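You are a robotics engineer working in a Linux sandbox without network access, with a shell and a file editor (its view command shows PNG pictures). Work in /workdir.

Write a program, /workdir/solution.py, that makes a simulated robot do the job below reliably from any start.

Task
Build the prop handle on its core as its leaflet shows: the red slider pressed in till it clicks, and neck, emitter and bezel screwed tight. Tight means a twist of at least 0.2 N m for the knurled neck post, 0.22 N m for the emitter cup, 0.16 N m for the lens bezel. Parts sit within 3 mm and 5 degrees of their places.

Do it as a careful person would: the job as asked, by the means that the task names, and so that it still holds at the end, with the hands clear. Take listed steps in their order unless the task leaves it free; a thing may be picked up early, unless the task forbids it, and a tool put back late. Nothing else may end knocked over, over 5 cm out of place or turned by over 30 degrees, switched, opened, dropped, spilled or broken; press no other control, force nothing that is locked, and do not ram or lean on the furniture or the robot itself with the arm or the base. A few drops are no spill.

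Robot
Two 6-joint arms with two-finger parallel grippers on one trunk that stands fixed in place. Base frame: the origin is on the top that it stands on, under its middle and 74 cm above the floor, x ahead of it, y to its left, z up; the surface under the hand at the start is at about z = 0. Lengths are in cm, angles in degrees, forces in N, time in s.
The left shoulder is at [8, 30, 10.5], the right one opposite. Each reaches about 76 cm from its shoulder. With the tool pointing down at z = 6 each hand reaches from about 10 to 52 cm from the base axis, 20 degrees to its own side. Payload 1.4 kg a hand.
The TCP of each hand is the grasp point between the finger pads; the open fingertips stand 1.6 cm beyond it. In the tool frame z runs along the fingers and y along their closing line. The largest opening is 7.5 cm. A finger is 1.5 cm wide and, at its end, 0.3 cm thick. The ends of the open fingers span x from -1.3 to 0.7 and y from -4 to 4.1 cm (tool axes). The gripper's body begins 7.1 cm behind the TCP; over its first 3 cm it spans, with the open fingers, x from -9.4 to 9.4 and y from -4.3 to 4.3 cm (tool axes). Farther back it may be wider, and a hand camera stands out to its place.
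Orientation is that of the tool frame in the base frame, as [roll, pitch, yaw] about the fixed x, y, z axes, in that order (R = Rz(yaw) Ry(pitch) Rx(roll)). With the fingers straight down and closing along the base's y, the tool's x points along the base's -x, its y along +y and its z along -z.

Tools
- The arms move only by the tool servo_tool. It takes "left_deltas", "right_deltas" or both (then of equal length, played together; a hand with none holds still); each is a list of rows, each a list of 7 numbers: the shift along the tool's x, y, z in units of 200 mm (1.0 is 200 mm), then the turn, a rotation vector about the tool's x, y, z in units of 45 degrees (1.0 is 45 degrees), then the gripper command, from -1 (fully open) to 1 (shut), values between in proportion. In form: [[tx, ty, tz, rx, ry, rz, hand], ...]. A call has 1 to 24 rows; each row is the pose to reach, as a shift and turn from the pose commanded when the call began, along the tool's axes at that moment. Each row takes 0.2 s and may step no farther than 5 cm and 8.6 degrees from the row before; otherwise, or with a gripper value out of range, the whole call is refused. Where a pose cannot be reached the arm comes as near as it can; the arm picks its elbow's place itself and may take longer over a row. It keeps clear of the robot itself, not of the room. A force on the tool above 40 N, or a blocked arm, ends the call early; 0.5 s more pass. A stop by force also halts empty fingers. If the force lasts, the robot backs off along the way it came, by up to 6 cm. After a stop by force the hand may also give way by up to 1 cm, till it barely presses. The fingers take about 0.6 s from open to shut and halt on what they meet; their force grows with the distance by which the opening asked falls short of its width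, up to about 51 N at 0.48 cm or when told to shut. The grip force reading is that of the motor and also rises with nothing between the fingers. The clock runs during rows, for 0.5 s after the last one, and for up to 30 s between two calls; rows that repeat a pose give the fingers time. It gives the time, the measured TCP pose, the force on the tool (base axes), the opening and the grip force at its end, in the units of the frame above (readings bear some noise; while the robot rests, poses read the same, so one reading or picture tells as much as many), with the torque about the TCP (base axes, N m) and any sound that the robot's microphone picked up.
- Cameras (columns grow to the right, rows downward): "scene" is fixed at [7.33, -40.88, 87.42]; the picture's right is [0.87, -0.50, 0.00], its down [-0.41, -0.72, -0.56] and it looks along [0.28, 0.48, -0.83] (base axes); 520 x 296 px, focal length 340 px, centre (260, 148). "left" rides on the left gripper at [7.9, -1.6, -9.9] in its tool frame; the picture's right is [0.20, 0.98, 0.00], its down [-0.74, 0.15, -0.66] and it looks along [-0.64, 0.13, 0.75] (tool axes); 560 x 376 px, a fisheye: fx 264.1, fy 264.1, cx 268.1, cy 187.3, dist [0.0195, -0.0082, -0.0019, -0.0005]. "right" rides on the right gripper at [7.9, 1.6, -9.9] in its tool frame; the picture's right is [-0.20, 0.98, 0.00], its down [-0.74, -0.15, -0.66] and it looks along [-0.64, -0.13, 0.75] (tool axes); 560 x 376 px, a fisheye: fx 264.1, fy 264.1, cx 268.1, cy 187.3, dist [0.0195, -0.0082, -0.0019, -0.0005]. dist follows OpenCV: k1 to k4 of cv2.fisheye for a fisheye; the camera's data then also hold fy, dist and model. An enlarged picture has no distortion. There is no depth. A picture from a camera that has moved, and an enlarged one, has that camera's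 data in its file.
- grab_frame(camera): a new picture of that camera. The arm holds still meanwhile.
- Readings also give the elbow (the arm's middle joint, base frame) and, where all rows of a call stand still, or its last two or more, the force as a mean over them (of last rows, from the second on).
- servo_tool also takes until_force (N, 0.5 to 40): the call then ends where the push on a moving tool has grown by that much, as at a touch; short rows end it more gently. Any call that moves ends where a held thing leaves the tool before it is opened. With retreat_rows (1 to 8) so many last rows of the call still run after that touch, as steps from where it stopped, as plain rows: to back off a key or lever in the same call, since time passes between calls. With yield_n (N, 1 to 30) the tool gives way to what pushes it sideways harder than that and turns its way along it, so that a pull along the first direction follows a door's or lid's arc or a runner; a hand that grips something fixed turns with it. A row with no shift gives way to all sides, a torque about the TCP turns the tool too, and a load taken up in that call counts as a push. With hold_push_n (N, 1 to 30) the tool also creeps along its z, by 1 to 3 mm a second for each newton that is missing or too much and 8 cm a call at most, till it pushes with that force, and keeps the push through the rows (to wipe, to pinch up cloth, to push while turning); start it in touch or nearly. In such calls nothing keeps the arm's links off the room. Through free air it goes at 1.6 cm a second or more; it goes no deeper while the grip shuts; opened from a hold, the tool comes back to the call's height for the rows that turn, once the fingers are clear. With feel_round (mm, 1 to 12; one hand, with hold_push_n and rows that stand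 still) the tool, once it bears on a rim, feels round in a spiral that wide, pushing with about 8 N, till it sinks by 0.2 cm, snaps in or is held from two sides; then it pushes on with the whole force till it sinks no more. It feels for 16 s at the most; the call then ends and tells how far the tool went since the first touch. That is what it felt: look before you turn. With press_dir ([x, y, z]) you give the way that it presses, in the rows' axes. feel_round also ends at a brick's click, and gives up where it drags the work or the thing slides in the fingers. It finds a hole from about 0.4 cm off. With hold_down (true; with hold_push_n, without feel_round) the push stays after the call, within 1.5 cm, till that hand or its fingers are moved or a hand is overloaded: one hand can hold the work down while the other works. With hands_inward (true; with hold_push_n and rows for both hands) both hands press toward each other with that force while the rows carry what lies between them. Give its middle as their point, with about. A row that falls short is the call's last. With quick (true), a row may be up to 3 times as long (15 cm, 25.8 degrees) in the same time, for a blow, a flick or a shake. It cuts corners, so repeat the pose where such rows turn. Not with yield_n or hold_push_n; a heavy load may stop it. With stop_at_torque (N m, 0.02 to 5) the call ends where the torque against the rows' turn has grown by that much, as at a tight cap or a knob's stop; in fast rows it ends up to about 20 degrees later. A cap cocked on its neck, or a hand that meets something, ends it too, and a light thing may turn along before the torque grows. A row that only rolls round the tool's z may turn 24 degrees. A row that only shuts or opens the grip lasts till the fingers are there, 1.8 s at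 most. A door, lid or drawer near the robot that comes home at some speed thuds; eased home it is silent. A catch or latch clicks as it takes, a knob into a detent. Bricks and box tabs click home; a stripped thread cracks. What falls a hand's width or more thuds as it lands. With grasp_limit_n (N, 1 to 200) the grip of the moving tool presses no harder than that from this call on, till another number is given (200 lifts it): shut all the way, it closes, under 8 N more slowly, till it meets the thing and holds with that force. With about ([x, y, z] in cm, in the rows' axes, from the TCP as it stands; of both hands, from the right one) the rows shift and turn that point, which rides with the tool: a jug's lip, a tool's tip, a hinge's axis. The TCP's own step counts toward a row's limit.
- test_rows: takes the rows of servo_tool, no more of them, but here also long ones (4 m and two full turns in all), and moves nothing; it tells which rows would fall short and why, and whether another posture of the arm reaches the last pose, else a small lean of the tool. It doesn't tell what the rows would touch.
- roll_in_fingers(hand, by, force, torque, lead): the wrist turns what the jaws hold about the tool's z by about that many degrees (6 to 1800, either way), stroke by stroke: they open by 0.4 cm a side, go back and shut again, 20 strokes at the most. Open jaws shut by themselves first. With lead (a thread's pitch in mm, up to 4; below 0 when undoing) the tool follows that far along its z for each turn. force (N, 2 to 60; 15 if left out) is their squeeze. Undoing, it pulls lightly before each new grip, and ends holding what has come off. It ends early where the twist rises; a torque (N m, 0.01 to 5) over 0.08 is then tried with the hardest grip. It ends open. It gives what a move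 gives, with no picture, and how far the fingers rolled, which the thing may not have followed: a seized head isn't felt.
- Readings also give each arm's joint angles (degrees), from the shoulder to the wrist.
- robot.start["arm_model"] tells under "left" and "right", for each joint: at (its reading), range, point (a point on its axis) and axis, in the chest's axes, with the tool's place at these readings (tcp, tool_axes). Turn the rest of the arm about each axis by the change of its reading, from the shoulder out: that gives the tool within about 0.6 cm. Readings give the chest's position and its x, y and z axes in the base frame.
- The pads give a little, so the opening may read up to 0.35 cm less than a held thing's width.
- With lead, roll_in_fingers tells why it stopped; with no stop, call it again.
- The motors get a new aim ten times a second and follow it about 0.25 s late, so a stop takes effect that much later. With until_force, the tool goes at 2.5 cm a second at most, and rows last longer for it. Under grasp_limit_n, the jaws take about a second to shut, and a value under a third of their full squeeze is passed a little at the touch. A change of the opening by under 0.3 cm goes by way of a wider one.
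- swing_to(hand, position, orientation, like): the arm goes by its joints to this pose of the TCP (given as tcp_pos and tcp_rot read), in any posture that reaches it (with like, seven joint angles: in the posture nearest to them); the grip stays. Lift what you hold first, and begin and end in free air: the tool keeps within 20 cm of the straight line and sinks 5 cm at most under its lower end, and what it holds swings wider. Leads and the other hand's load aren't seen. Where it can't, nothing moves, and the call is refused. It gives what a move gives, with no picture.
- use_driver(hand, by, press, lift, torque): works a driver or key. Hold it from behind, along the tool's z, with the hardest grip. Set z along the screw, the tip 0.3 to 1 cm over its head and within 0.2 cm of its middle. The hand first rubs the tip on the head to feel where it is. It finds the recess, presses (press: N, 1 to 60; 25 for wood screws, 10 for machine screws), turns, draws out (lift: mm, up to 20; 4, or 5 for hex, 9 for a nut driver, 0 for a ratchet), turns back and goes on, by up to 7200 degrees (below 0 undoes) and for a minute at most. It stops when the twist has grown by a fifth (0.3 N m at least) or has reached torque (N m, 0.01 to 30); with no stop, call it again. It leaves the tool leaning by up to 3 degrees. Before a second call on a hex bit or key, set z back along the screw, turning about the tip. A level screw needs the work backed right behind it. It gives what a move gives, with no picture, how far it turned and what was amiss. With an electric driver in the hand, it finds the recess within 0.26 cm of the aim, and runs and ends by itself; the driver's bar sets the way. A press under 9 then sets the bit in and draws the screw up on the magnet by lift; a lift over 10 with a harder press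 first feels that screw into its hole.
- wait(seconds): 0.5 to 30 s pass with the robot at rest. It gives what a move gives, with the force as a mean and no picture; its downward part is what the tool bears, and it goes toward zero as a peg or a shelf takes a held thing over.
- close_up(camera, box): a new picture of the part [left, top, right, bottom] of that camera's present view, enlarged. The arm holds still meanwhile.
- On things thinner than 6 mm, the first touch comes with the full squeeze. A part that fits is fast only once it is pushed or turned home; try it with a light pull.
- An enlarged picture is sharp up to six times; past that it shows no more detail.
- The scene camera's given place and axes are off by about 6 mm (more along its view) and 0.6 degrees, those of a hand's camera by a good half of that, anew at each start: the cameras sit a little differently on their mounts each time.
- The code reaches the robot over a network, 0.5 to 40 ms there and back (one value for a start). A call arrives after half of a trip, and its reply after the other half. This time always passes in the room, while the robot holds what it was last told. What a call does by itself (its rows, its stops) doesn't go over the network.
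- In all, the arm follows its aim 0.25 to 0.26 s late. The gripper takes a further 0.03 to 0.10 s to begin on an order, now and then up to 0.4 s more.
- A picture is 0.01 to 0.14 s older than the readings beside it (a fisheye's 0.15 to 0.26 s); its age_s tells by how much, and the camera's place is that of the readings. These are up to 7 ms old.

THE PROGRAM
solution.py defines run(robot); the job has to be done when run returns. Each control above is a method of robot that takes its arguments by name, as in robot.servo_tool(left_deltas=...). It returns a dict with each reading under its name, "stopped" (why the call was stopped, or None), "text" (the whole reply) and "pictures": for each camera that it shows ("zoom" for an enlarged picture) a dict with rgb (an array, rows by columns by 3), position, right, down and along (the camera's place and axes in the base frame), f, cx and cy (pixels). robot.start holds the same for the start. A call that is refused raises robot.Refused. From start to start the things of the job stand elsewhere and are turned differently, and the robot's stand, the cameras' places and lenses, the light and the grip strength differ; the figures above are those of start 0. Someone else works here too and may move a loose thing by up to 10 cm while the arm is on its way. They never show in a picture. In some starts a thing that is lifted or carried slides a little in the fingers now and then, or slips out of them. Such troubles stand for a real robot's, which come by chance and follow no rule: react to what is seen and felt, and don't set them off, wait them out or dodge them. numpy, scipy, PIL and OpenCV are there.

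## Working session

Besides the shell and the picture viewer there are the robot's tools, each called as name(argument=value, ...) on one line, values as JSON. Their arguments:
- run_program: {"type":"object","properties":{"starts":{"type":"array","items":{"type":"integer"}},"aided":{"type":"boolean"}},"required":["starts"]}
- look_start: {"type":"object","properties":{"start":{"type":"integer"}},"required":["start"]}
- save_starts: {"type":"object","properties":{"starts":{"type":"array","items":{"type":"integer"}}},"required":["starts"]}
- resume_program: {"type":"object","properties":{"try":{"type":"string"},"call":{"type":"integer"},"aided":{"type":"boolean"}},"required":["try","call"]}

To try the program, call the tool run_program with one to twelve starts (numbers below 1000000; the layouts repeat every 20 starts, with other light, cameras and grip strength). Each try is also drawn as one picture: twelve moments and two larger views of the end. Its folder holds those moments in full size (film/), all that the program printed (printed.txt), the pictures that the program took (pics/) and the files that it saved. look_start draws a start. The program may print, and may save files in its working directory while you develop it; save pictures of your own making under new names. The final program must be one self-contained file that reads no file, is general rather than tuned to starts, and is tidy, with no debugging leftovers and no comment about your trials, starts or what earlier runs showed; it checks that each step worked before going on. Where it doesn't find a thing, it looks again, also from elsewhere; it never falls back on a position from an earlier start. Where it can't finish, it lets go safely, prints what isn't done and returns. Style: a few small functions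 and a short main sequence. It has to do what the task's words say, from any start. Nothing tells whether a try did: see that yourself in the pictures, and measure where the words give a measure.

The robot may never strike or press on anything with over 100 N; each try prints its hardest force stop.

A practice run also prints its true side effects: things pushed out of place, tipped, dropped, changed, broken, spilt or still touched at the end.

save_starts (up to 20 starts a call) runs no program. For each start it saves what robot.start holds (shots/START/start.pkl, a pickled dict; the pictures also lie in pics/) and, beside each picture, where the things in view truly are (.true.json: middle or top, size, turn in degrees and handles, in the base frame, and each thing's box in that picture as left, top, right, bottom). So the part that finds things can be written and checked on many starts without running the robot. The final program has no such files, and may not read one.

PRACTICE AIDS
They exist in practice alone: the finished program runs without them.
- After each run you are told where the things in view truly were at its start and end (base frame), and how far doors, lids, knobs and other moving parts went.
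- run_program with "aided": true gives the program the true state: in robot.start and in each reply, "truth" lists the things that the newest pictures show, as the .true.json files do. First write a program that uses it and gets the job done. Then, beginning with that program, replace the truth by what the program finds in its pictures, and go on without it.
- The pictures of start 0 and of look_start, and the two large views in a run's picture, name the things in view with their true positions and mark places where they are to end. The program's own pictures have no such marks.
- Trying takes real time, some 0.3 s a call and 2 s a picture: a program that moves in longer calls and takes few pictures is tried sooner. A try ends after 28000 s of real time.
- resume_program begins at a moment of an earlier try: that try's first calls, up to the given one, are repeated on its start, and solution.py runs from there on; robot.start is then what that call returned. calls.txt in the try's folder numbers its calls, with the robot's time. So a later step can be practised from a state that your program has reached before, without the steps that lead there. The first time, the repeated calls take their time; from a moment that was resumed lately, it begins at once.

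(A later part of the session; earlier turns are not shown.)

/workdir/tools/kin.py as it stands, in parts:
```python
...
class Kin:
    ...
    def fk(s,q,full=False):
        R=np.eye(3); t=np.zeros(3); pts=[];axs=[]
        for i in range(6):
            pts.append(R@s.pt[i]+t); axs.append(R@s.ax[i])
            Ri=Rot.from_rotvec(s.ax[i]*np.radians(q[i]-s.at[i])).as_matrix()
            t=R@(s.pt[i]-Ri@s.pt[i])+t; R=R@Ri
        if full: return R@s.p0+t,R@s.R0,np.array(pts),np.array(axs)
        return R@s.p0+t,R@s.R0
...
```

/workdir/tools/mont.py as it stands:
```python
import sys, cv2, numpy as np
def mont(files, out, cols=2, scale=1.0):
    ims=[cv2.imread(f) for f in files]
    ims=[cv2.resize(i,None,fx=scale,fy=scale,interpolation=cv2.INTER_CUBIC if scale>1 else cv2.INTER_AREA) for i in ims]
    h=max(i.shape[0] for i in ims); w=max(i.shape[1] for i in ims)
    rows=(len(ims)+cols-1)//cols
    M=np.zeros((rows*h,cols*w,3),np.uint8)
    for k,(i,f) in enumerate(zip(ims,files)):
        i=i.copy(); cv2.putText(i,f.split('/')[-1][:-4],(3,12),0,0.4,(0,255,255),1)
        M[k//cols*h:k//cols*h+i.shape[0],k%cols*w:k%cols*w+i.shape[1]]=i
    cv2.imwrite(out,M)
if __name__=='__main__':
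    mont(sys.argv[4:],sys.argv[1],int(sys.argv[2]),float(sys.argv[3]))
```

View /workdir/v/a.png

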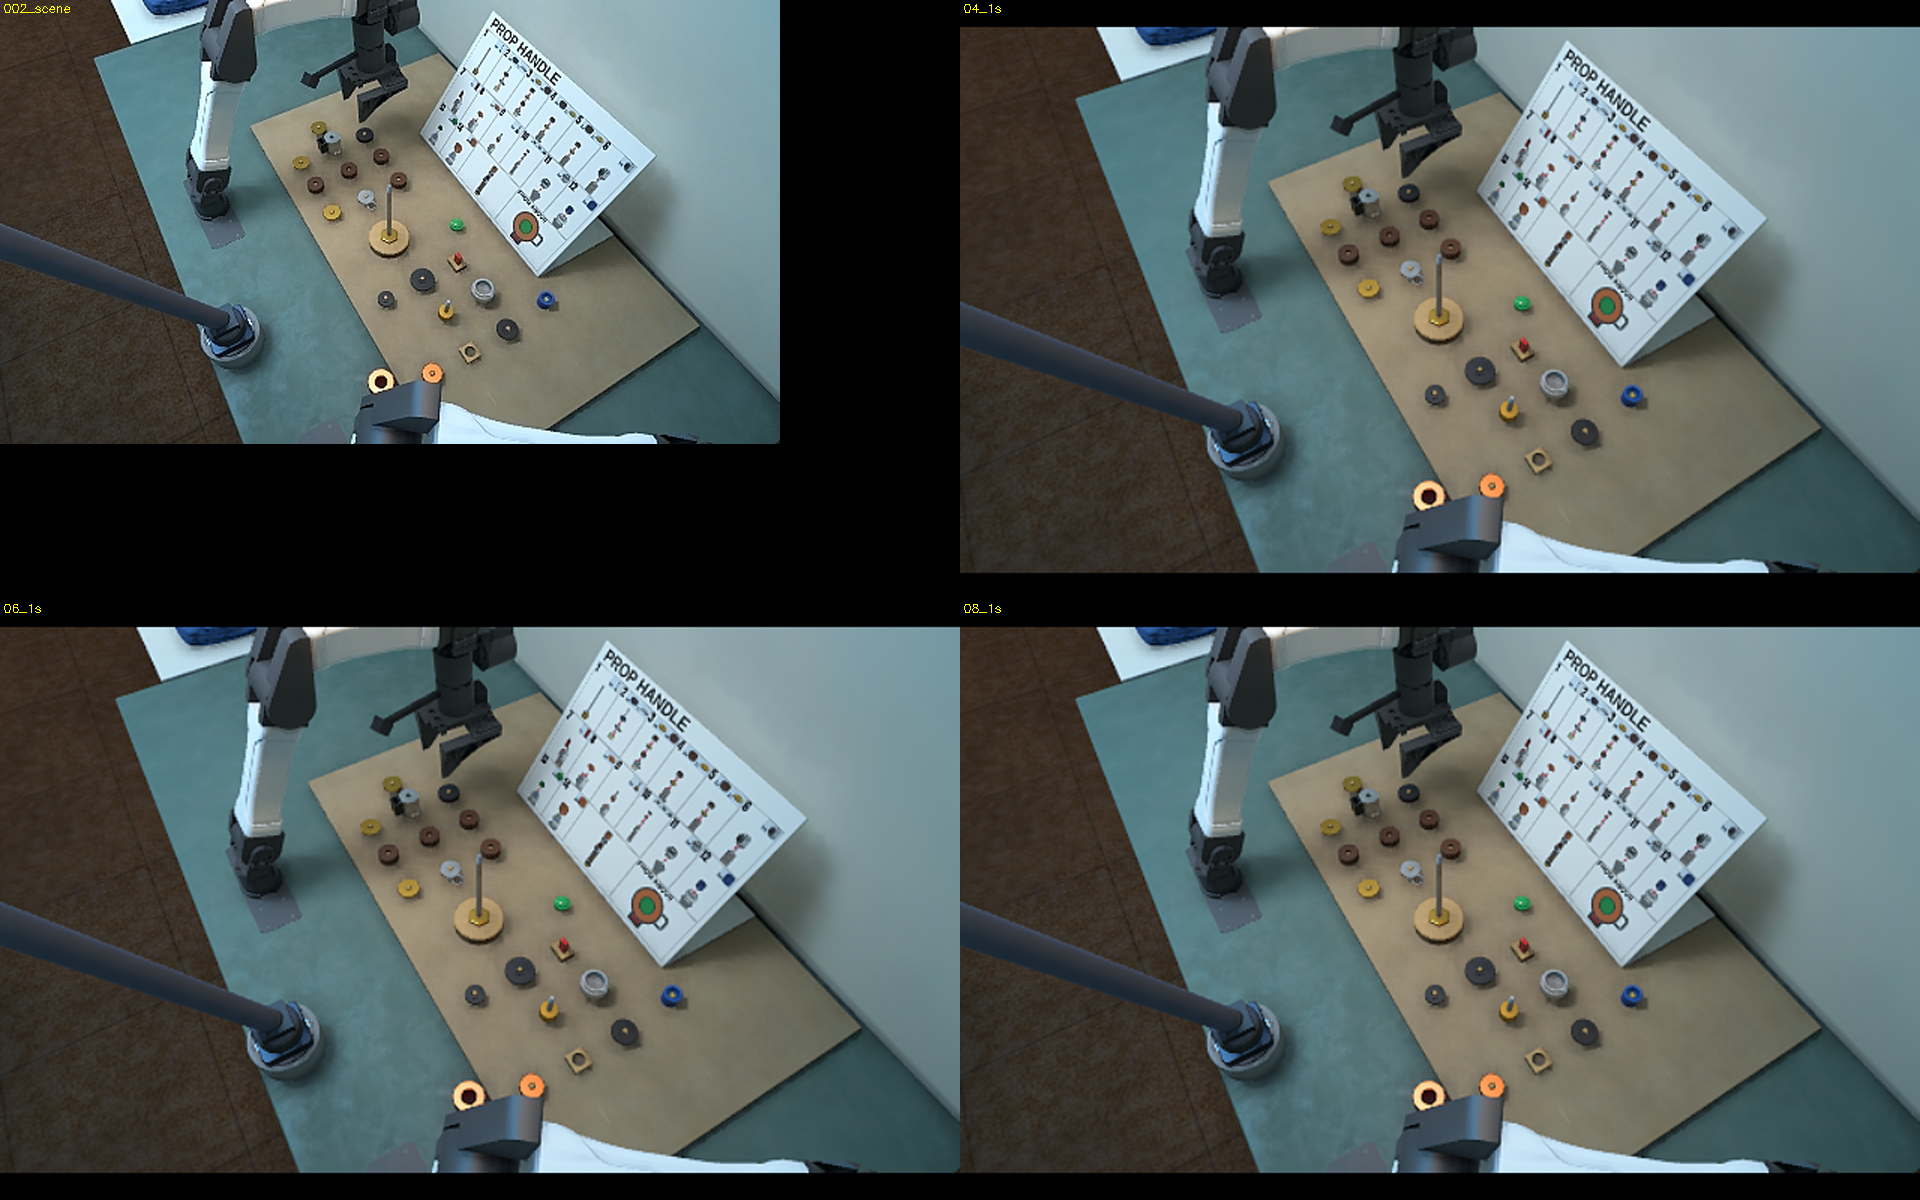

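```bash
cd /workdir; python3 - <<'EOF'
import sys; sys.path.insert(0,'tools')
from mont import mont
mont([f'shots/{s}/pics/000_scene.png' for s in range(20)],'v/a.png',4,0.95)
mont([f'shots/{s}/pics/000_right.png' for s in range(20)],'v/b.png',5,0.68)
import pickle,numpy as np
for s in range(20):
    d=pickle.load(open(f'shots/{s}/start.pkl','rb'))
    p=d['pictures']['scene']; q=d['pictures']['right']
    print(s,p['position'],p['along'],p['f'],q['f'],q['cx'],q['cy'],d['right_tcp_pos'],d['left_tcp_pos'],d['chest position'])
EOF
```

```text
0 [  7.33 -40.88  87.42] [ 0.2761  0.4836 -0.8306] 339.7 264.1 268.1 187.3 [39.87, -29.79, 13.08] [39.82, 29.78, 13.14] [-0.01, -0.01, 10.49]
1 [  1.28 -38.68  91.19] [ 0.3292  0.4885 -0.8081] 384.4 264.1 268.1 187.3 [39.89, -29.83, 13.08] [39.69, 29.8, 13.2] [0.01, -0.01, 10.52]
2 [ 0.43  6.3  99.31] [ 0.3079 -0.1325 -0.9421] 406.6 264.1 268.1 187.3 [39.83, -29.82, 13.08] [39.78, 29.78, 13.13] [0.0, 0.0, 10.5]
3 [ -8.22 -35.62  89.73] [ 0.379   0.3912 -0.8386] 338.6 264.1 268.1 187.3 [39.94, -29.77, 13.04] [39.8, 29.77, 13.13] [0.01, 0.0, 10.52]
4 [ -5.6  -35.13  87.57] [ 0.4212  0.3995 -0.8142] 359.2 264.1 268.1 187.3 [39.95, -29.79, 13.06] [39.76, 29.75, 13.17] [-0.01, -0.01, 10.51]
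5 [  8.87  -5.14 100.75] [ 0.2837  0.068  -0.9565] 406.6 264.1 268.1 187.3 [39.95, -29.8, 13.06] [39.87, 29.79, 13.15] [0.02, 0.01, 10.49]
6 [-1.05  0.2  99.5 ] [ 0.3179 -0.0285 -0.9477] 406.6 264.1 268.1 187.3 [39.81, -29.79, 13.1] [39.86, 29.77, 13.13] [-0.0, 0.01, 10.49]
7 [1.2380e+01 8.0000e-02 1.0677e+02] [ 0.2004 -0.0058 -0.9797] 406.6 264.1 268.1 187.3 [39.99, -29.79, 13.08] [39.86, 29.78, 12.24] [0.01, -0.01, 10.5]
8 [-56.76  88.87 127.02] [ 0.512  -0.5383 -0.6694] 406.6 264.1 268.1 187.3 [39.87, -29.79, 13.07] [39.68, 29.82, 13.23] [0.02, -0.02, 10.49]
9 [ 12.47   9.47 106.59] [ 0.218  -0.121  -0.9684] 402.8 264.1 268.1 187.3 [39.81, -29.82, 13.1] [39.93, 29.79, 12.45] [0.01, 0.0, 10.49]
10 [  3.83 -10.25 106.02] [ 0.3231  0.121  -0.9386] 406.6 264.1 268.1 187.3 [39.8, -29.81, 13.1] [39.91, 29.79, 11.9] [-0.0, 0.01, 10.51]
11 [-9.09  0.86 62.36] [ 0.497   0.0617 -0.8656] 182.1 264.1 268.1 187.3 [39.94, -29.79, 13.07] [39.84, 29.82, 13.24] [-0.01, -0.01, 10.5]
12 [  9.23 -20.04 100.  ] [ 0.2579  0.2971 -0.9194] 376.6 264.1 268.1 187.3 [39.93, -29.82, 13.07] [39.81, 29.77, 13.12] [0.0, 0.0, 10.51]
13 [-12.84 -34.45  82.56] [ 0.4806  0.4851 -0.7306] 406.6 264.1 268.1 187.3 [39.93, -29.81, 13.05] [39.89, 29.77, 12.07] [-0.01, -0.01, 10.5]
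14 [ -6.73 -40.2   87.93] [ 0.4645  0.4548 -0.7599] 406.6 264.1 268.1 187.3 [39.83, -29.84, 13.11] [39.86, 29.76, 13.17] [-0.01, 0.0, 10.51]
15 [  2.9  -35.37  88.96] [ 0.3464  0.4347 -0.8313] 375.5 264.1 268.1 187.3 [39.75, -29.78, 13.11] [39.79, 29.77, 13.53] [-0.01, -0.0, 10.51]
16 [ 12.41  -7.   106.51] [ 0.2224  0.067  -0.9727] 406.6 264.1 268.1 187.3 [39.89, -29.79, 13.07] [39.82, 29.77, 13.12] [-0.02, -0.01, 10.5]
17 [ 14.47 -11.67 101.27] [ 0.208   0.142  -0.9678] 372.5 264.1 268.1 187.3 [39.85, -29.81, 13.07] [39.91, 29.77, 12.43] [-0.0, 0.0, 10.49]
18 [  7.47 -37.42  90.38] [ 0.2801  0.5148 -0.8102] 406.6 264.1 268.1 187.3 [39.67, -29.95, 13.11] [39.69, 29.76, 13.28] [0.01, -0.01, 10.51]
19 [  8.45   0.22 104.63] [ 0.2548 -0.0217 -0.9668] 406.6 264.1 268.1 187.3 [39.82, -29.77, 13.08] [39.92, 29.75, 12.08] [-0.02, -0.0, 10.5]
```

View /workdir/v/a.png

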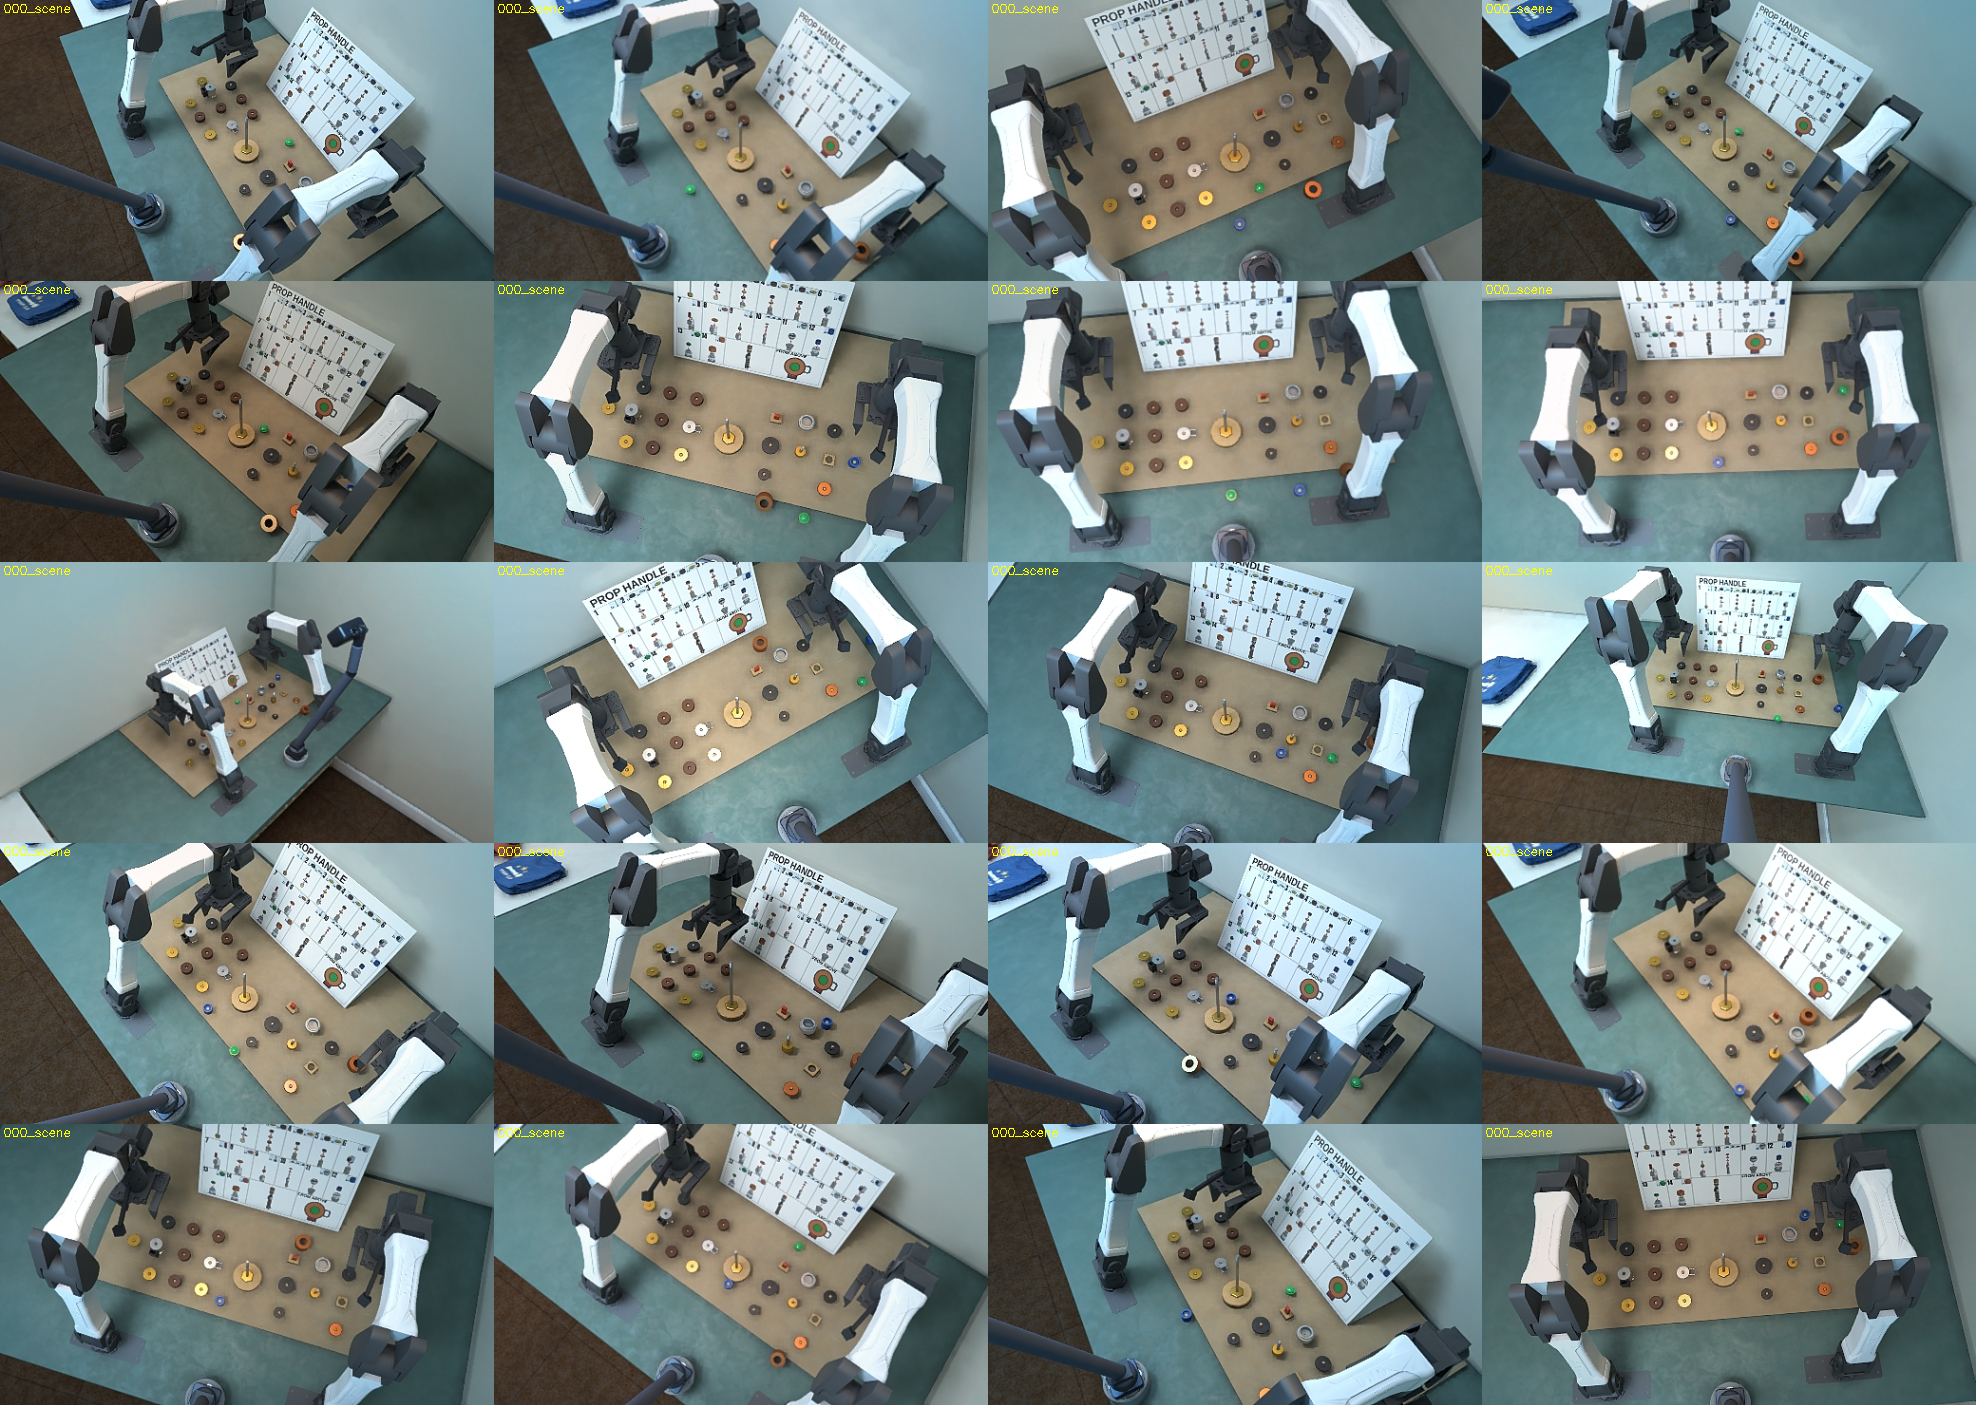

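View /workdir/v/b.png

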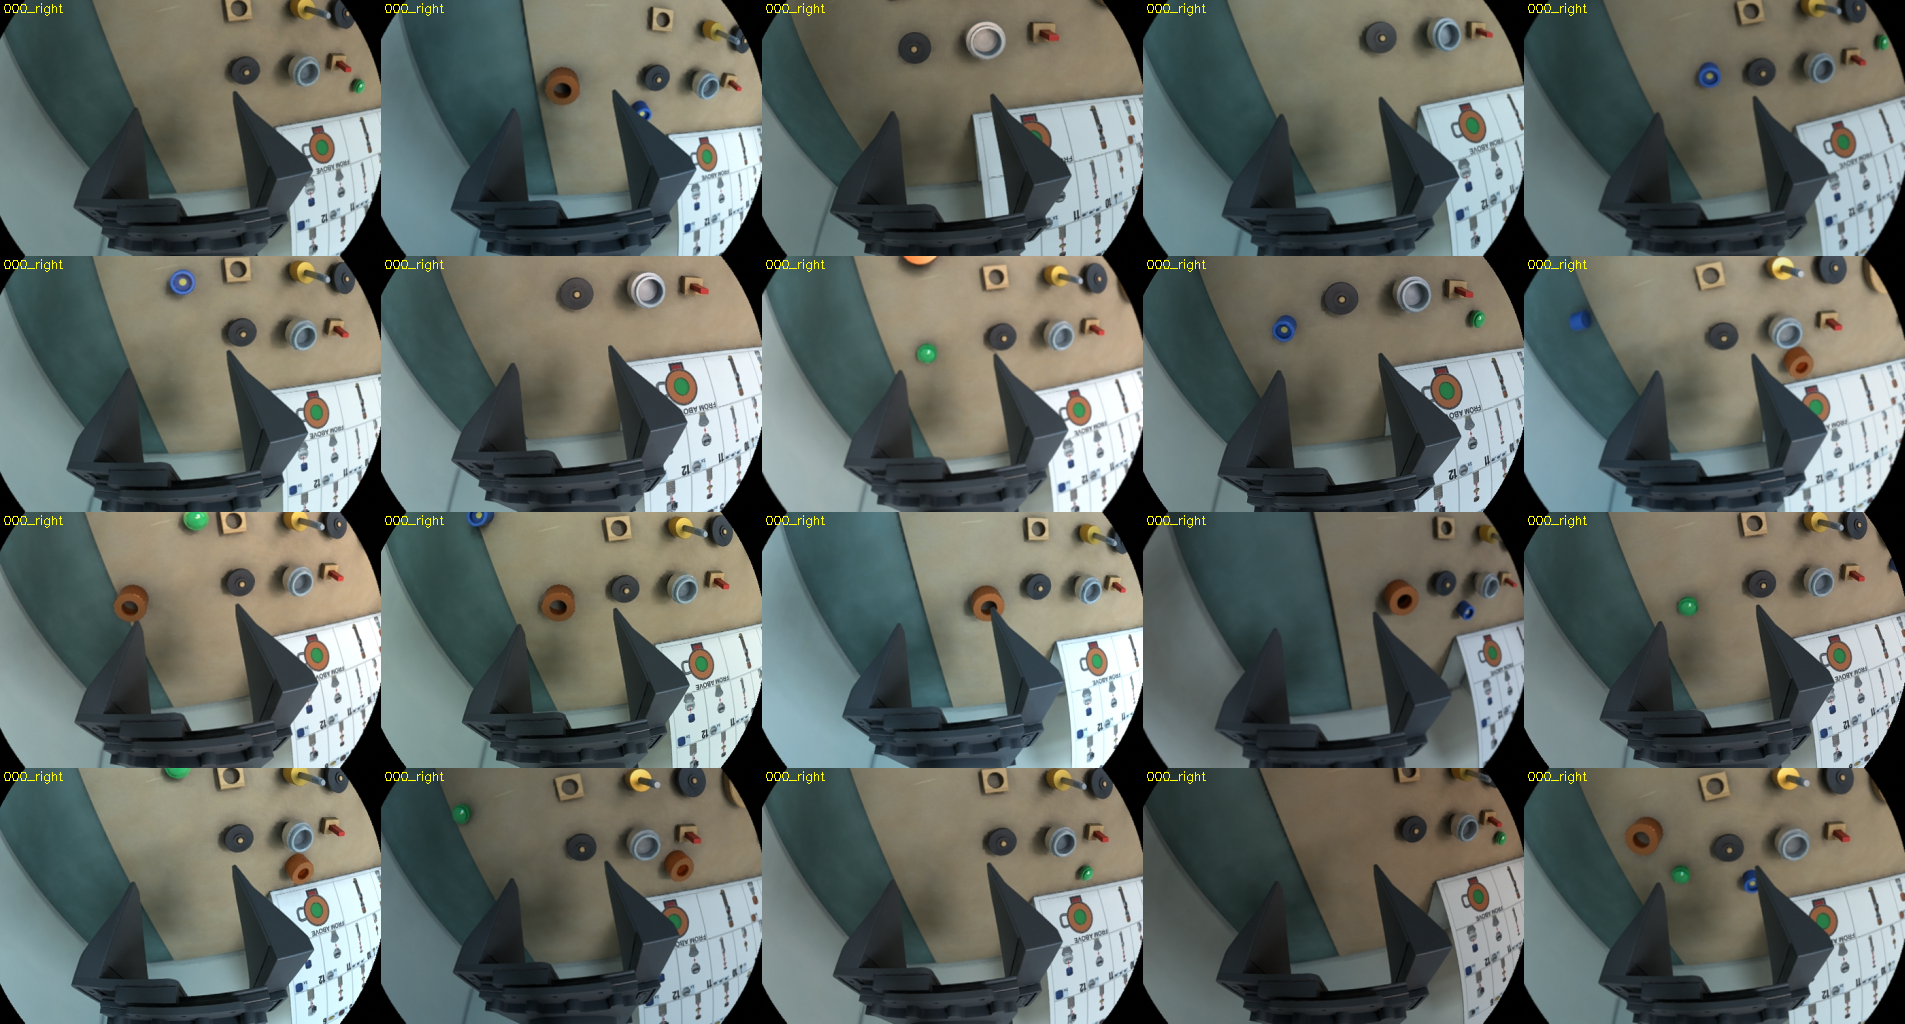

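```bash
cd /workdir; cat > /tmp/a.py <<'EOF'
import cv2, json, numpy as np, glob
# corners of the leaflet in scene px
c0=json.load(open('runs/005_start0/pics/002_scene.json'))
src=np.float32([[492/1.5,10/1.5],[657/1.5,154/1.5],[540/1.5,277/1.5],[420/1.5,133/1.5]])
W,H=1900,1500
dst=np.float32([[20,20],[W-20,20],[W-20,H-20],[20,H-20]])
Hm=cv2.getPerspectiveTransform(src,dst)
out=np.zeros((H,W,3),np.uint8)
for f in sorted(glob.glob('runs/003_start0/pics/00[1-5]_zoom.json'))+sorted(glob.glob('runs/005_start0/pics/0*_zoom.json')):
    c=json.load(open(f)); im=cv2.imread(f[:-4]+'png'); k=c['f']/c0['f']
    A=np.array([[1/k,0,c0['cx']-c['cx']/k],[0,1/k,c0['cy']-c['cy']/k],[0,0,1]])
    w=cv2.warpPerspective(im,Hm@A,(W,H),flags=cv2.INTER_CUBIC); m=np.zeros(im.shape[:2],np.uint8); m[3:-3,3:-3]=1
    m=cv2.warpPerspective(m,Hm@A,(W,H),flags=cv2.INTER_NEAREST)
    out[m>0]=w[m>0]
cv2.imwrite('v/leaflet.png',out)
EOF
python3 /tmp/a.py
```

```text
(no output)
```

View /workdir/v/leaflet.png

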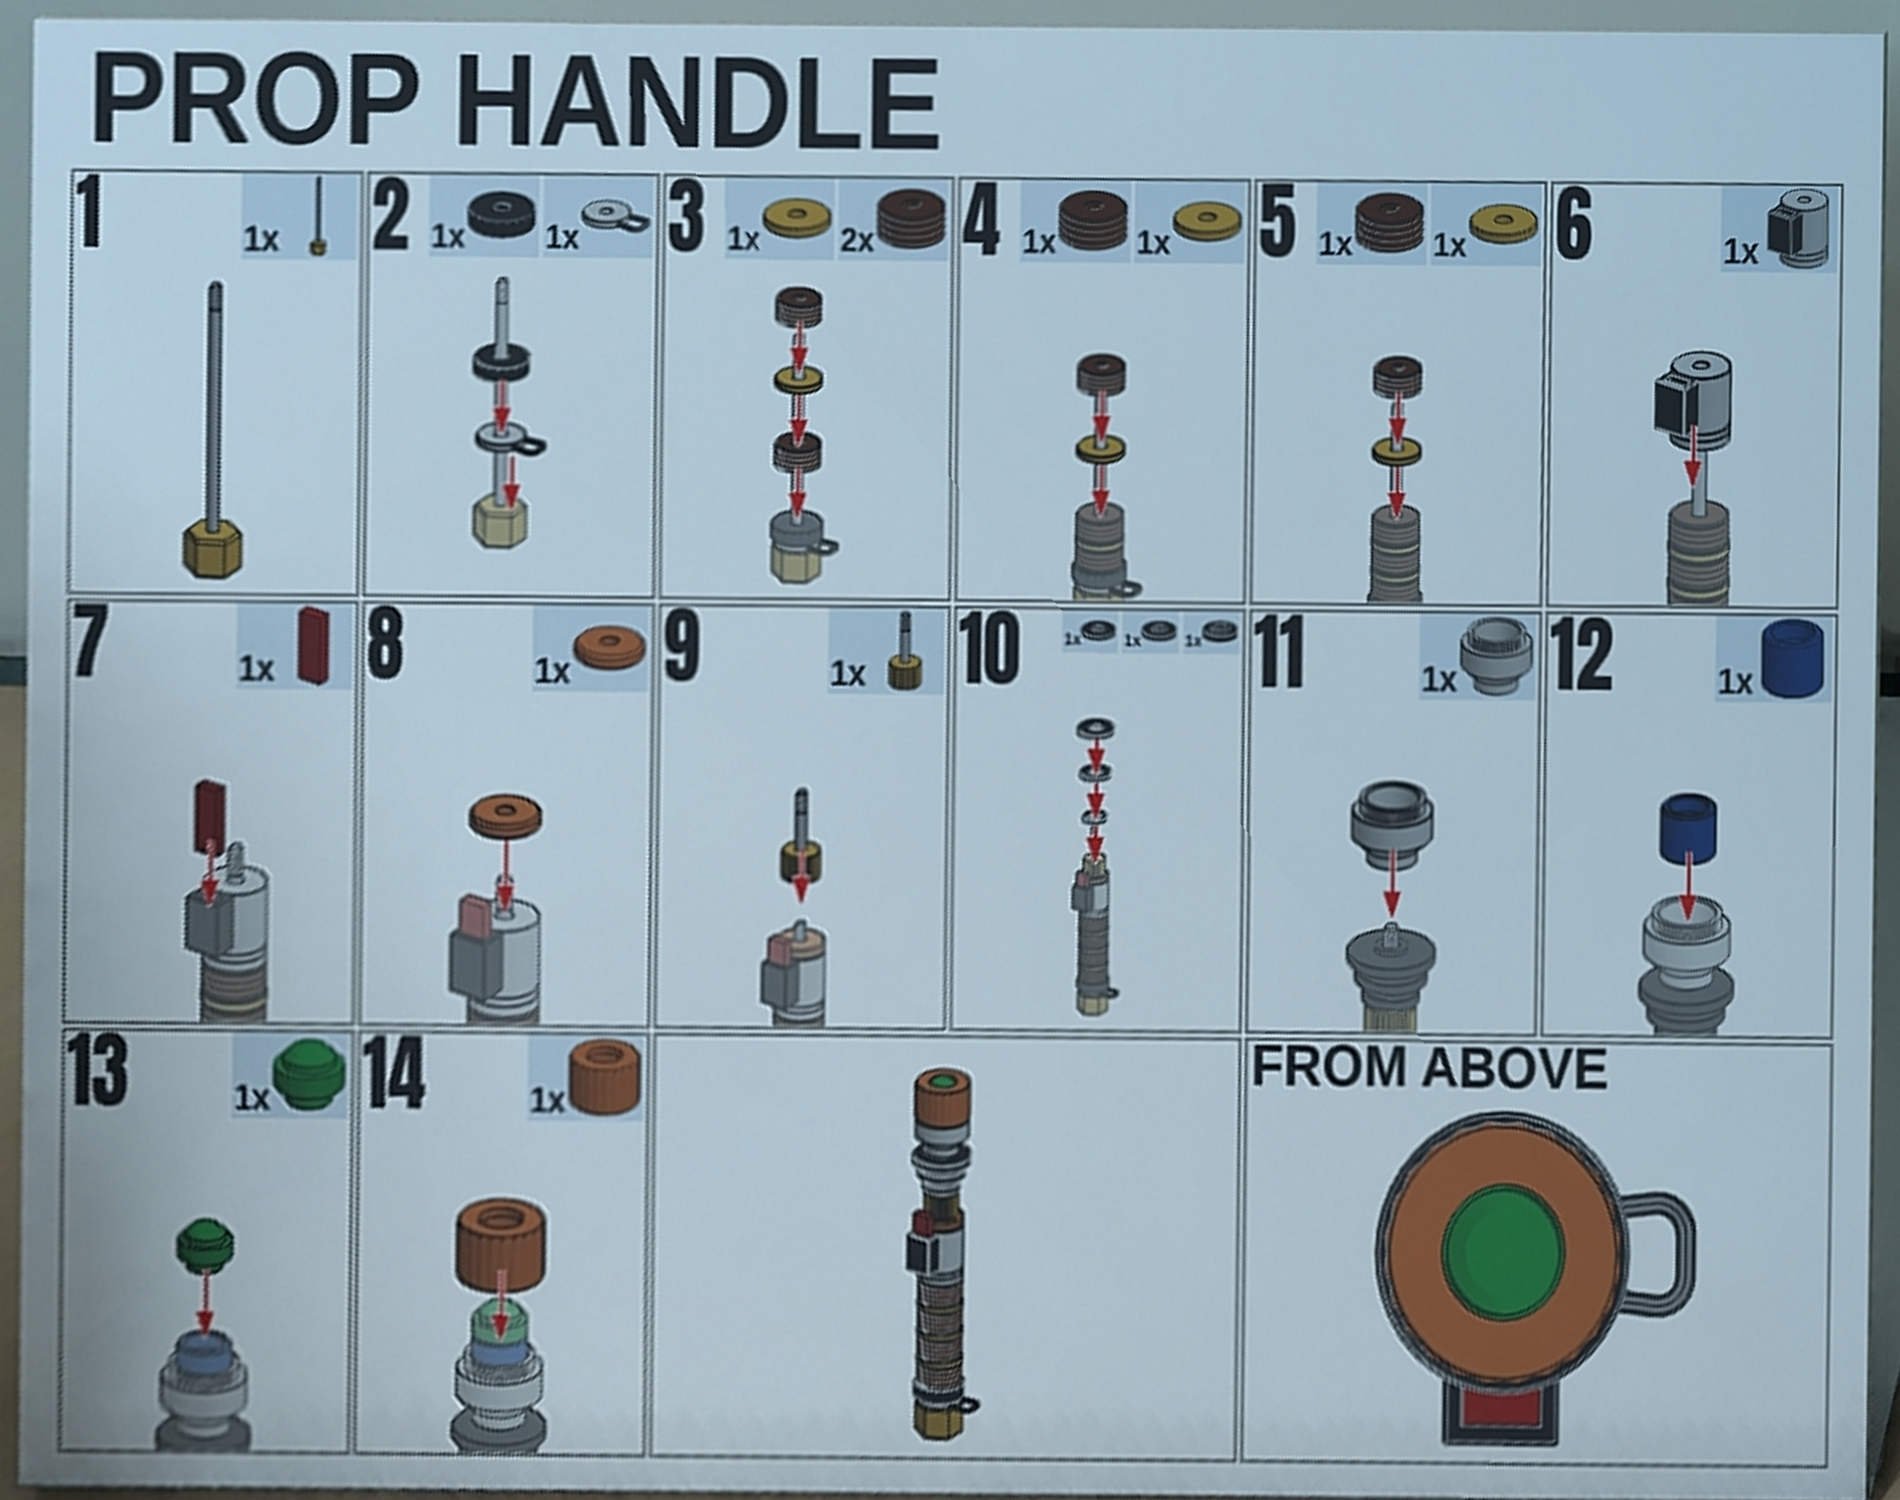

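```bash
cd /workdir; python3 - <<'EOF'
import json,glob
seen={}
for s in range(20):
  for c in ('scene','right','left'):
    d=json.load(open(f'/workdir/shots/{s}/pics/000_{c}.true.json'))
    for t in d['things']:
        if t['name'] not in seen: seen[t['name']]=1; print(s,c,t)
    for k in d:
        if k not in('things','time_s'): print(k,d[k])
for s in range(20):
    d=json.load(open(f'/workdir/shots/{s}/pics/000_scene.true.json'))
    print(s,[(t['name'],t['centre'],t['tilt'],t['foot_top_z']) for t in d['things'] if t['name'][:4] in('lamp','gree','lens')])
EOF
```

```text
0 scene {'name': 'belt ring', 'centre': [34.3, 14.1, 2.3], 'size': [5.3, 3.3, 0.5], 'yaw': -90.0, 'tilt': 0, 'foot_top_z': [2.0, 2.5], 'box': [238, 127, 252, 140]}
0 scene {'name': 'ribbed collar', 'centre': [42.1, 30.0, 2.5], 'size': [4.0, 3.8, 1.0], 'yaw': -90.0, 'tilt': 0, 'foot_top_z': [2.0, 3.0], 'box': [237, 85, 249, 96]}
0 scene {'name': 'leather grip ring', 'centre': [26.5, 22.5, 2.8], 'size': [3.5, 3.3, 1.6], 'yaw': -90.0, 'tilt': 0, 'foot_top_z': [2.0, 3.6], 'box': [205, 118, 216, 129]}
0 scene {'name': 'brass spacer', 'centre': [34.3, 37.5, 2.3], 'size': [3.6, 3.4, 0.5], 'yaw': -90.0, 'tilt': 0, 'foot_top_z': [2.0, 2.5], 'box': [207, 81, 218, 89]}
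0 scene {'name': 'switch housing', 'centre': [33.6, 30.0, 4.1], 'size': [3.5, 4.8, 4.2], 'yaw': -90.0, 'tilt': 0, 'foot_top_z': [2.0, 6.2], 'box': [211, 87, 228, 104]}
0 scene {'name': 'copper ring', 'centre': [26.5, -22.6, 2.4], 'size': [3.5, 3.3, 0.7], 'yaw': -90.0, 'tilt': 0, 'foot_top_z': [2.0, 2.7]}
0 scene {'name': 'small cooling fin', 'centre': [26.5, -7.0, 2.5], 'size': [3.0, 3.0, 1.0], 'yaw': -90.0, 'tilt': 0, 'foot_top_z': [2.0, 3.0], 'box': [252, 194, 263, 205]}
0 scene {'name': 'medium cooling fin', 'centre': [42.1, -22.6, 2.5], 'size': [3.8, 3.8, 1.0], 'yaw': -90.0, 'tilt': 0, 'foot_top_z': [2.0, 3.0]}
0 scene {'name': 'large cooling fin', 'centre': [34.3, -7.0, 2.5], 'size': [4.6, 4.6, 1.0], 'yaw': -90.0, 'tilt': 0, 'foot_top_z': [2.0, 3.0], 'box': [273, 179, 290, 194]}
0 scene {'name': 'lamp module', 'centre': [51.5, -21.6, 2.4], 'size': [2.7, 2.7, 2.3], 'yaw': 124.0, 'tilt': 0, 'foot_top_z': [1.2, 3.5]}
0 scene {'name': 'green lens', 'centre': [46.7, 0.0, 2.2], 'size': [2.7, 2.7, 2.0], 'yaw': 127.0, 'tilt': 0, 'foot_top_z': [1.2, 3.3], 'box': [300, 146, 309, 154]}
8 scene {'name': 'switch slider', 'centre': [37.1, -12.0, 3.0], 'size': [1.4, 0.7, 3.6], 'yaw': -90.0, 'tilt': 0, 'foot_top_z': [1.2, 4.8]}
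8 scene {'name': 'knurled neck post', 'centre': [29.3, -19.8, 4.9], 'size': [2.7, 2.7, 5.8], 'yaw': -90.0, 'tilt': 0, 'foot_top_z': [2.0, 7.8], 'box': [285, 136, 291, 148]}
8 scene {'name': 'emitter cup', 'centre': [37.1, -19.8, 3.6], 'size': [4.2, 4.2, 3.2], 'yaw': -90.0, 'tilt': 0, 'foot_top_z': [2.0, 5.2], 'box': [271, 131, 280, 140]}
0 [('lamp module', [51.5, -21.6, 2.4], 0, [1.2, 3.5]), ('green lens', [46.7, 0.0, 2.2], 0, [1.2, 3.3])]
1 [('lamp module', [47.7, -19.0, 2.4], 0, [1.2, 3.5]), ('green lens', [16.5, 9.0, 1.0], 0, [0.0, 2.1])]
2 [('lamp module', [12.3, -0.2, 1.2], 0, [0.0, 2.3]), ('green lens', [18.6, -8.5, 2.2], 0, [1.2, 3.3])]
3 [('lamp module', [14.0, -13.7, 1.2], 0, [0.0, 2.3]), ('green lens', [36.4, 5.7, 2.2], 0, [1.2, 3.3])]
4 [('lamp module', [40.9, -29.2, 2.4], 0, [1.2, 3.5]), ('green lens', [39.8, 0.7, 2.2], 0, [1.2, 3.3])]
5 [('lamp module', [35.0, -28.9, 2.4], 0, [1.2, 3.5]), ('green lens', [18.4, -19.1, 1.0], 0, [0.0, 2.1])]
6 [('lamp module', [11.5, -18.0, 1.2], 0, [0.0, 2.3]), ('green lens', [12.2, -0.7, 1.0], 0, [0.0, 2.1])]
7 [('lamp module', [23.5, 2.5, 2.4], 0, [1.2, 3.5]), ('green lens', [42.7, -32.9, 2.2], 0, [1.2, 3.3])]
8 [('lamp module', [39.3, -34.9, 2.4], 0, [1.2, 3.5]), ('green lens', [41.5, -7.3, 2.2], 0, [1.2, 3.3])]
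9 [('lamp module', [34.3, -46.6, 1.3], 90, [-0.5, 3.2]), ('green lens', [24.6, -36.7, 2.2], 0, [1.2, 3.3])]
10 [('lamp module', [29.9, -13.4, 2.4], 0, [1.2, 3.5]), ('green lens', [33.4, -26.8, 2.2], 0, [1.2, 3.3])]
11 [('lamp module', [28.8, -37.7, 2.4], 0, [1.2, 3.5]), ('green lens', [21.3, -13.7, 2.2], 0, [1.2, 3.3])]
12 [('lamp module', [23.4, 13.4, 2.4], 0, [1.2, 3.5]), ('green lens', [21.4, -0.7, 2.2], 0, [1.2, 3.3])]
13 [('lamp module', [47.4, -7.1, 2.4], 0, [1.2, 3.5]), ('green lens', [17.7, 9.6, 1.0], 0, [0.0, 2.1])]
14 [('lamp module', [40.7, 6.4, 2.4], 0, [1.2, 3.5]), ('green lens', [43.3, -32.7, 2.2], 0, [1.2, 3.3])]
15 [('lamp module', [21.7, -16.4, 2.4], 0, [1.2, 3.5]), ('green lens', [32.2, -28.0, 2.2], 0, [1.2, 3.3])]
16 [('lamp module', [24.9, 4.1, 2.4], 0, [1.2, 3.5]), ('green lens', [33.4, -41.7, 2.2], 0, [1.2, 3.3])]
17 [('lamp module', [28.3, 3.2, 2.4], 0, [1.2, 3.5]), ('green lens', [49.6, -7.1, 2.2], 0, [1.2, 3.3])]
18 [('lamp module', [19.2, 10.0, 1.2], 0, [0.0, 2.3]), ('green lens', [46.5, 3.1, 2.2], 0, [1.2, 3.3])]
19 [('lamp module', [48.1, -25.2, 2.4], 0, [1.2, 3.5]), ('green lens', [44.7, -34.8, 2.2], 0, [1.2, 3.3])]
```

```bash
cd /workdir; cat >> tools/kin.py <<'EOF'
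EOF
cat > tools/aik.py <<'EOF'
import numpy as np
from scipy.spatial.transform import Rotation as Rot
from kin import Kin
def orient(psi,th):
    "heading psi (0: ahead), lean th (fingers lean along heading)"
    return Rot.from_euler('ZY',[psi,-th],degrees=True).as_matrix()@np.diag([-1.,1,-1])
if __name__=='__main__':
    np.set_printoptions(precision=2,suppress=True,linewidth=200)
    for h in ('left','right'):
        k=Kin(h)
        q=np.array([0,0,90,0,90,0.])
        p,R,pts,axs=k.fk(q,True)
        print(h,p,R,pts,axs,sep='\n')
    print(orient(0,30))
EOF
cd tools; python3 aik.py
```

```text
left
[56.52 29.99 38.49]
[[ 0. -0.  1.]
 [-0.  1.  0.]
 [-1. -0.  0.]]
[[ 5.99 29.99  6.4 ]
 [ 7.99 29.99 10.49]
 [ 7.99 29.99 36.9 ]
 [32.49 29.99 42.89]
 [39.88 29.99 46.84]
 [43.42 29.99 42.89]]
[[ 0.  0. -1.]
 [-0.  1.  0.]
 [-0.  1. -0.]
 [-0.  1. -0.]
 [-0. -0.  1.]
 [-1. -0. -0.]]
right
[ 56.52 -30.01  38.49]
[[-0.  0.  1.]
 [-0.  1.  0.]
 [-1. -0. -0.]]
[[  5.99 -30.01   6.4 ]
 [  7.99 -30.01  10.49]
 [  7.99 -30.01  36.89]
 [ 32.49 -30.01  42.89]
 [ 39.88 -30.01  46.84]
 [ 43.42 -30.01  42.9 ]]
[[ 0.  0.  1.]
 [-0.  1.  0.]
 [-0.  1. -0.]
 [-0.  1.  0.]
 [-0. -0. -1.]
 [ 1.  0. -0.]]
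[[-0.87  0.    0.5 ]
 [ 0.    1.    0.  ]
 [-0.5   0.   -0.87]]
```

```bash
cd /workdir; cat > tools/aik.py <<'EOF'
import numpy as np
from scipy.spatial.transform import Rotation as Rot
def orient(psi,th):
    "heading psi (0: ahead), lean th (fingers lean along heading)"
    return Rot.from_euler('ZY',[psi,-th],degrees=True).as_matrix()@np.diag([-1.,1,-1])
LO=np.array([-148,-88,2,-88,2,-118.]); HI=np.array([173,118,175,88,178,118.])
def Ry(a): c,s=np.cos(a),np.sin(a); return np.array([[c,0,s],[0,1,0],[-s,0,c]])
def Rz(a): c,s=np.cos(a),np.sin(a); return np.array([[c,-s,0],[s,c,0],[0,0,1]])
def Rx(a): c,s=np.cos(a),np.sin(a); return np.array([[1,0,0],[0,c,-s],[0,s,c]])
T0=np.array([[0,0,1.],[0,1,0],[-1,0,0]])
def fk(q,side,full=False):
    "side +1 left, -1 right"
    a=np.radians(q); m=-side
    R1=Rz(m*a[0]); p1=np.array([6,30*side,10.5]); p2=p1+R1@[2,0,0]
    R2=R1@Ry(a[1]); p3=p2+R2@[0,0,26.4]
    R3=R2@Ry(a[2]-np.pi/2); p4=p3+R3@[24.5,0,6]
    R4=R3@Ry(a[3]); p5=p4+R4@[7.39,0,0]
    R5=R4@Rz(side*(a[4]-np.pi/2)); R6=R5@Rx(m*a[5]); R=R6@T0
    p=p5+R@[4.4,0,16.64]
    if full: return p,R,np.array([p1,p2,p3,p4,p5,p5]),np.array([m*R1[:,2],R1[:,1],R1[:,1],R1[:,1],side*R4[:,2],m*R5[:,0]])
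    return p,R
def ik(p,R,side):
    m=-side
    w=p-R@[4.4,0,16.64]-[6,30*side,10.5]
    az=np.arctan2(w[1],w[0]); R1=Rz(az); w=R1.T@w-[2,0,0]; Rl=R1.T@R; z=Rl[:,2]
    pit=np.arctan2(-z[2],z[0])
    if pit<-np.pi/2: pit+=2*np.pi
    s5=np.arcsin(np.clip(z[1],-1,1))
    X=(Ry(pit)@Rz(s5)).T@Rl@T0.T
    q6=np.arctan2(X[2,1],X[1,1])
    w=w-Ry(pit)@[7.39,0,0]
    d=np.hypot(w[0],w[2]); L1=26.4; L2=np.hypot(24.5,6); b=np.arctan2(6,24.5)
    c=(d*d-L1*L1-L2*L2)/(2*L1*L2)
    if abs(c)>1: return None
    e=np.arccos(c)
    q2=np.arctan2(w[0],w[2])-np.arctan2(L2*np.sin(e),L1+L2*np.cos(e))
    q3=e+b
    q4=pit-q2-(q3-np.pi/2)
    return np.degrees([m*az,q2,q3,q4,np.pi/2+side*s5,m*q6])
def margin(p,R,side):
    q=ik(np.array(p,float),R,side)
    if q is None: return -99
    return min((q-LO).min(),(HI-q).min(),q[2]-30)
if __name__=='__main__':
    from kin import Kin
    np.set_printoptions(precision=2,suppress=True,linewidth=200)
    for h,s in (('left',1),('right',-1)):
        k=Kin(h); q=np.array([30,20,70,40,60,50.]); p,R=k.fk(q); p2,R2=fk(q,s); print(p,p2,np.abs(R-R2).max(),ik(p2,R2,s))
    for core in [(34.3,4),(34.3,14),(29.3,-6),(34.3,-1)]:
      for s in (1,-1):
        az=np.degrees(np.arctan2(core[1]-30*s,core[0]-6))
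        print(core,s,'az %.0f'%az)
        for z in (19,25,29):
            out=[]
            for th in (-45,-30,15,20,30,40,50,60,75):
                ok=[psi for psi in range(-180,180,5) if margin([*core,z],orient(psi+az+(180 if th<0 else 0),th),s)>3]
                segs=[]
                for a in ok:
                    if segs and a-segs[-1][1]==5: segs[-1][1]=a
                    else: segs.append([a,a])
                out.append(f'{th}:'+','.join(f'{a}..{b}' for a,b in segs))
            print('   z',z,'  '.join(out))
EOF
cd tools; python3 aik.py
```

```text
[42.91 -4.3  26.2 ] [42.92 -4.29 26.21] 0.00011146187189131629 [30. 20. 70. 40. 60. 50.]
[42.9   4.28 26.21] [42.92  4.29 26.21] 8.525525056501948e-05 [30. 20. 70. 40. 60. 50.]
(34.3, 4) 1 az -43
   z 19 -45:-70..-55,55..70  -30:-70..-55,55..70  15:-35..35  20:-50..50  30:-65..65  40:-70..70  50:-70..70  60:-70..70  75:-65..65
   z 25 -45:-60..-55,55..60  -30:  15:  20:  30:-35..35  40:-55..55  50:-60..60  60:-60..60  75:-65..65
   z 29 -45:-55..-55,55..55  -30:  15:  20:  30:  40:-40..40  50:-50..50  60:-55..55  75:-60..60
(34.3, 4) -1 az 50
   z 19 -45:-70..-55,55..70  -30:-65..-55,55..65  15:  20:-20..20  30:-55..55  40:-65..65  50:-65..65  60:-70..70  75:-70..70
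   z 25 -45:-60..-55,55..60  -30:  15:  20:  30:-10..10  40:-45..45  50:-55..55  60:-60..60  75:-65..65
   z 29 -45:-55..-55,55..55  -30:  15:  20:  30:  40:-25..25  50:-45..45  60:-55..55  75:-65..65
(34.3, 14) 1 az -29
   z 19 -45:-75..-50,50..75  -30:-70..-50,50..70  15:-55..55  20:-65..65  30:-70..70  40:-70..70  50:-70..70  60:-70..70  75:-65..65
   z 25 -45:-60..-50,50..60  -30:-50..-50,50..50  15:  20:  30:-45..45  40:-55..55  50:-60..60  60:-60..60  75:-60..60
   z 29 -45:-50..-50,50..50  -30:  15:  20:  30:-15..15  40:-40..40  50:-50..50  60:-55..55  75:-60..60
(34.3, 14) -1 az 57
   z 19 -45:-60..-60,60..60  -30:  15:  20:  30:  40:-35..35  50:-50..50  60:-60..60  75:-65..65
   z 25 -45:  -30:  15:  20:  30:  40:  50:-35..35  60:-50..50  75:-60..60
   z 29 -45:  -30:  15:  20:  30:  40:  50:  60:-40..40  75:-55..55
(29.3, -6) 1 az -57
   z 19 -45:-70..-55,55..70  -30:-65..-55,55..65  15:  20:-30..30  30:-55..55  40:-65..65  50:-70..70  60:-70..70  75:-70..70
   z 25 -45:-60..-55,55..60  -30:  15:  20:  30:-25..25  40:-50..50  50:-55..55  60:-60..60  75:-65..65
   z 29 -45:-55..-55,55..55  -30:  15:  20:  30:  40:-30..30  50:-50..50  60:-55..55  75:-65..65
(29.3, -6) -1 az 46
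   z 19 -45:-75..-50,50..75  -30:-70..-50,50..70  15:-55..55  20:-65..65  30:-70..70  40:-70..70  50:-70..70  60:-70..70  75:-65..65
   z 25 -45:-60..-50,50..60  -30:-50..-50,50..50  15:  20:  30:-45..45  40:-55..55  50:-60..60  60:-60..60  75:-60..60
   z 29 -45:-50..-50,50..50  -30:  15:  20:  30:-10..10  40:-40..40  50:-50..50  60:-55..55  75:-60..60
(34.3, -1) 1 az -48
   z 19 -45:-70..-55,55..70  -30:-65..-55,55..65  15:  20:-40..40  30:-60..60  40:-65..65  50:-70..70  60:-70..70  75:-70..70
   z 25 -45:-60..-55,55..60  -30:  15:  20:  30:-25..25  40:-50..50  50:-60..60  60:-60..60  75:-65..65
   z 29 -45:-55..-55,55..55  -30:  15:  20:  30:  40:-35..35  50:-50..50  60:-55..55  75:-65..65
(34.3, -1) -1 az 46
   z 19 -45:-70..-55,55..70  -30:-70..-55,55..70  15:0..0  20:-45..45  30:-60..60  40:-65..65  50:-70..70  60:-70..70  75:-70..70
   z 25 -45:-60..-55,55..60  -30:  15:  20:  30:-30..30  40:-50..50  50:-60..60  60:-60..60  75:-65..65
   z 29 -45:-55..-55,55..55  -30:  15:  20:  30:  40:-35..35  50:-50..50  60:-55..55  75:-60..60
```

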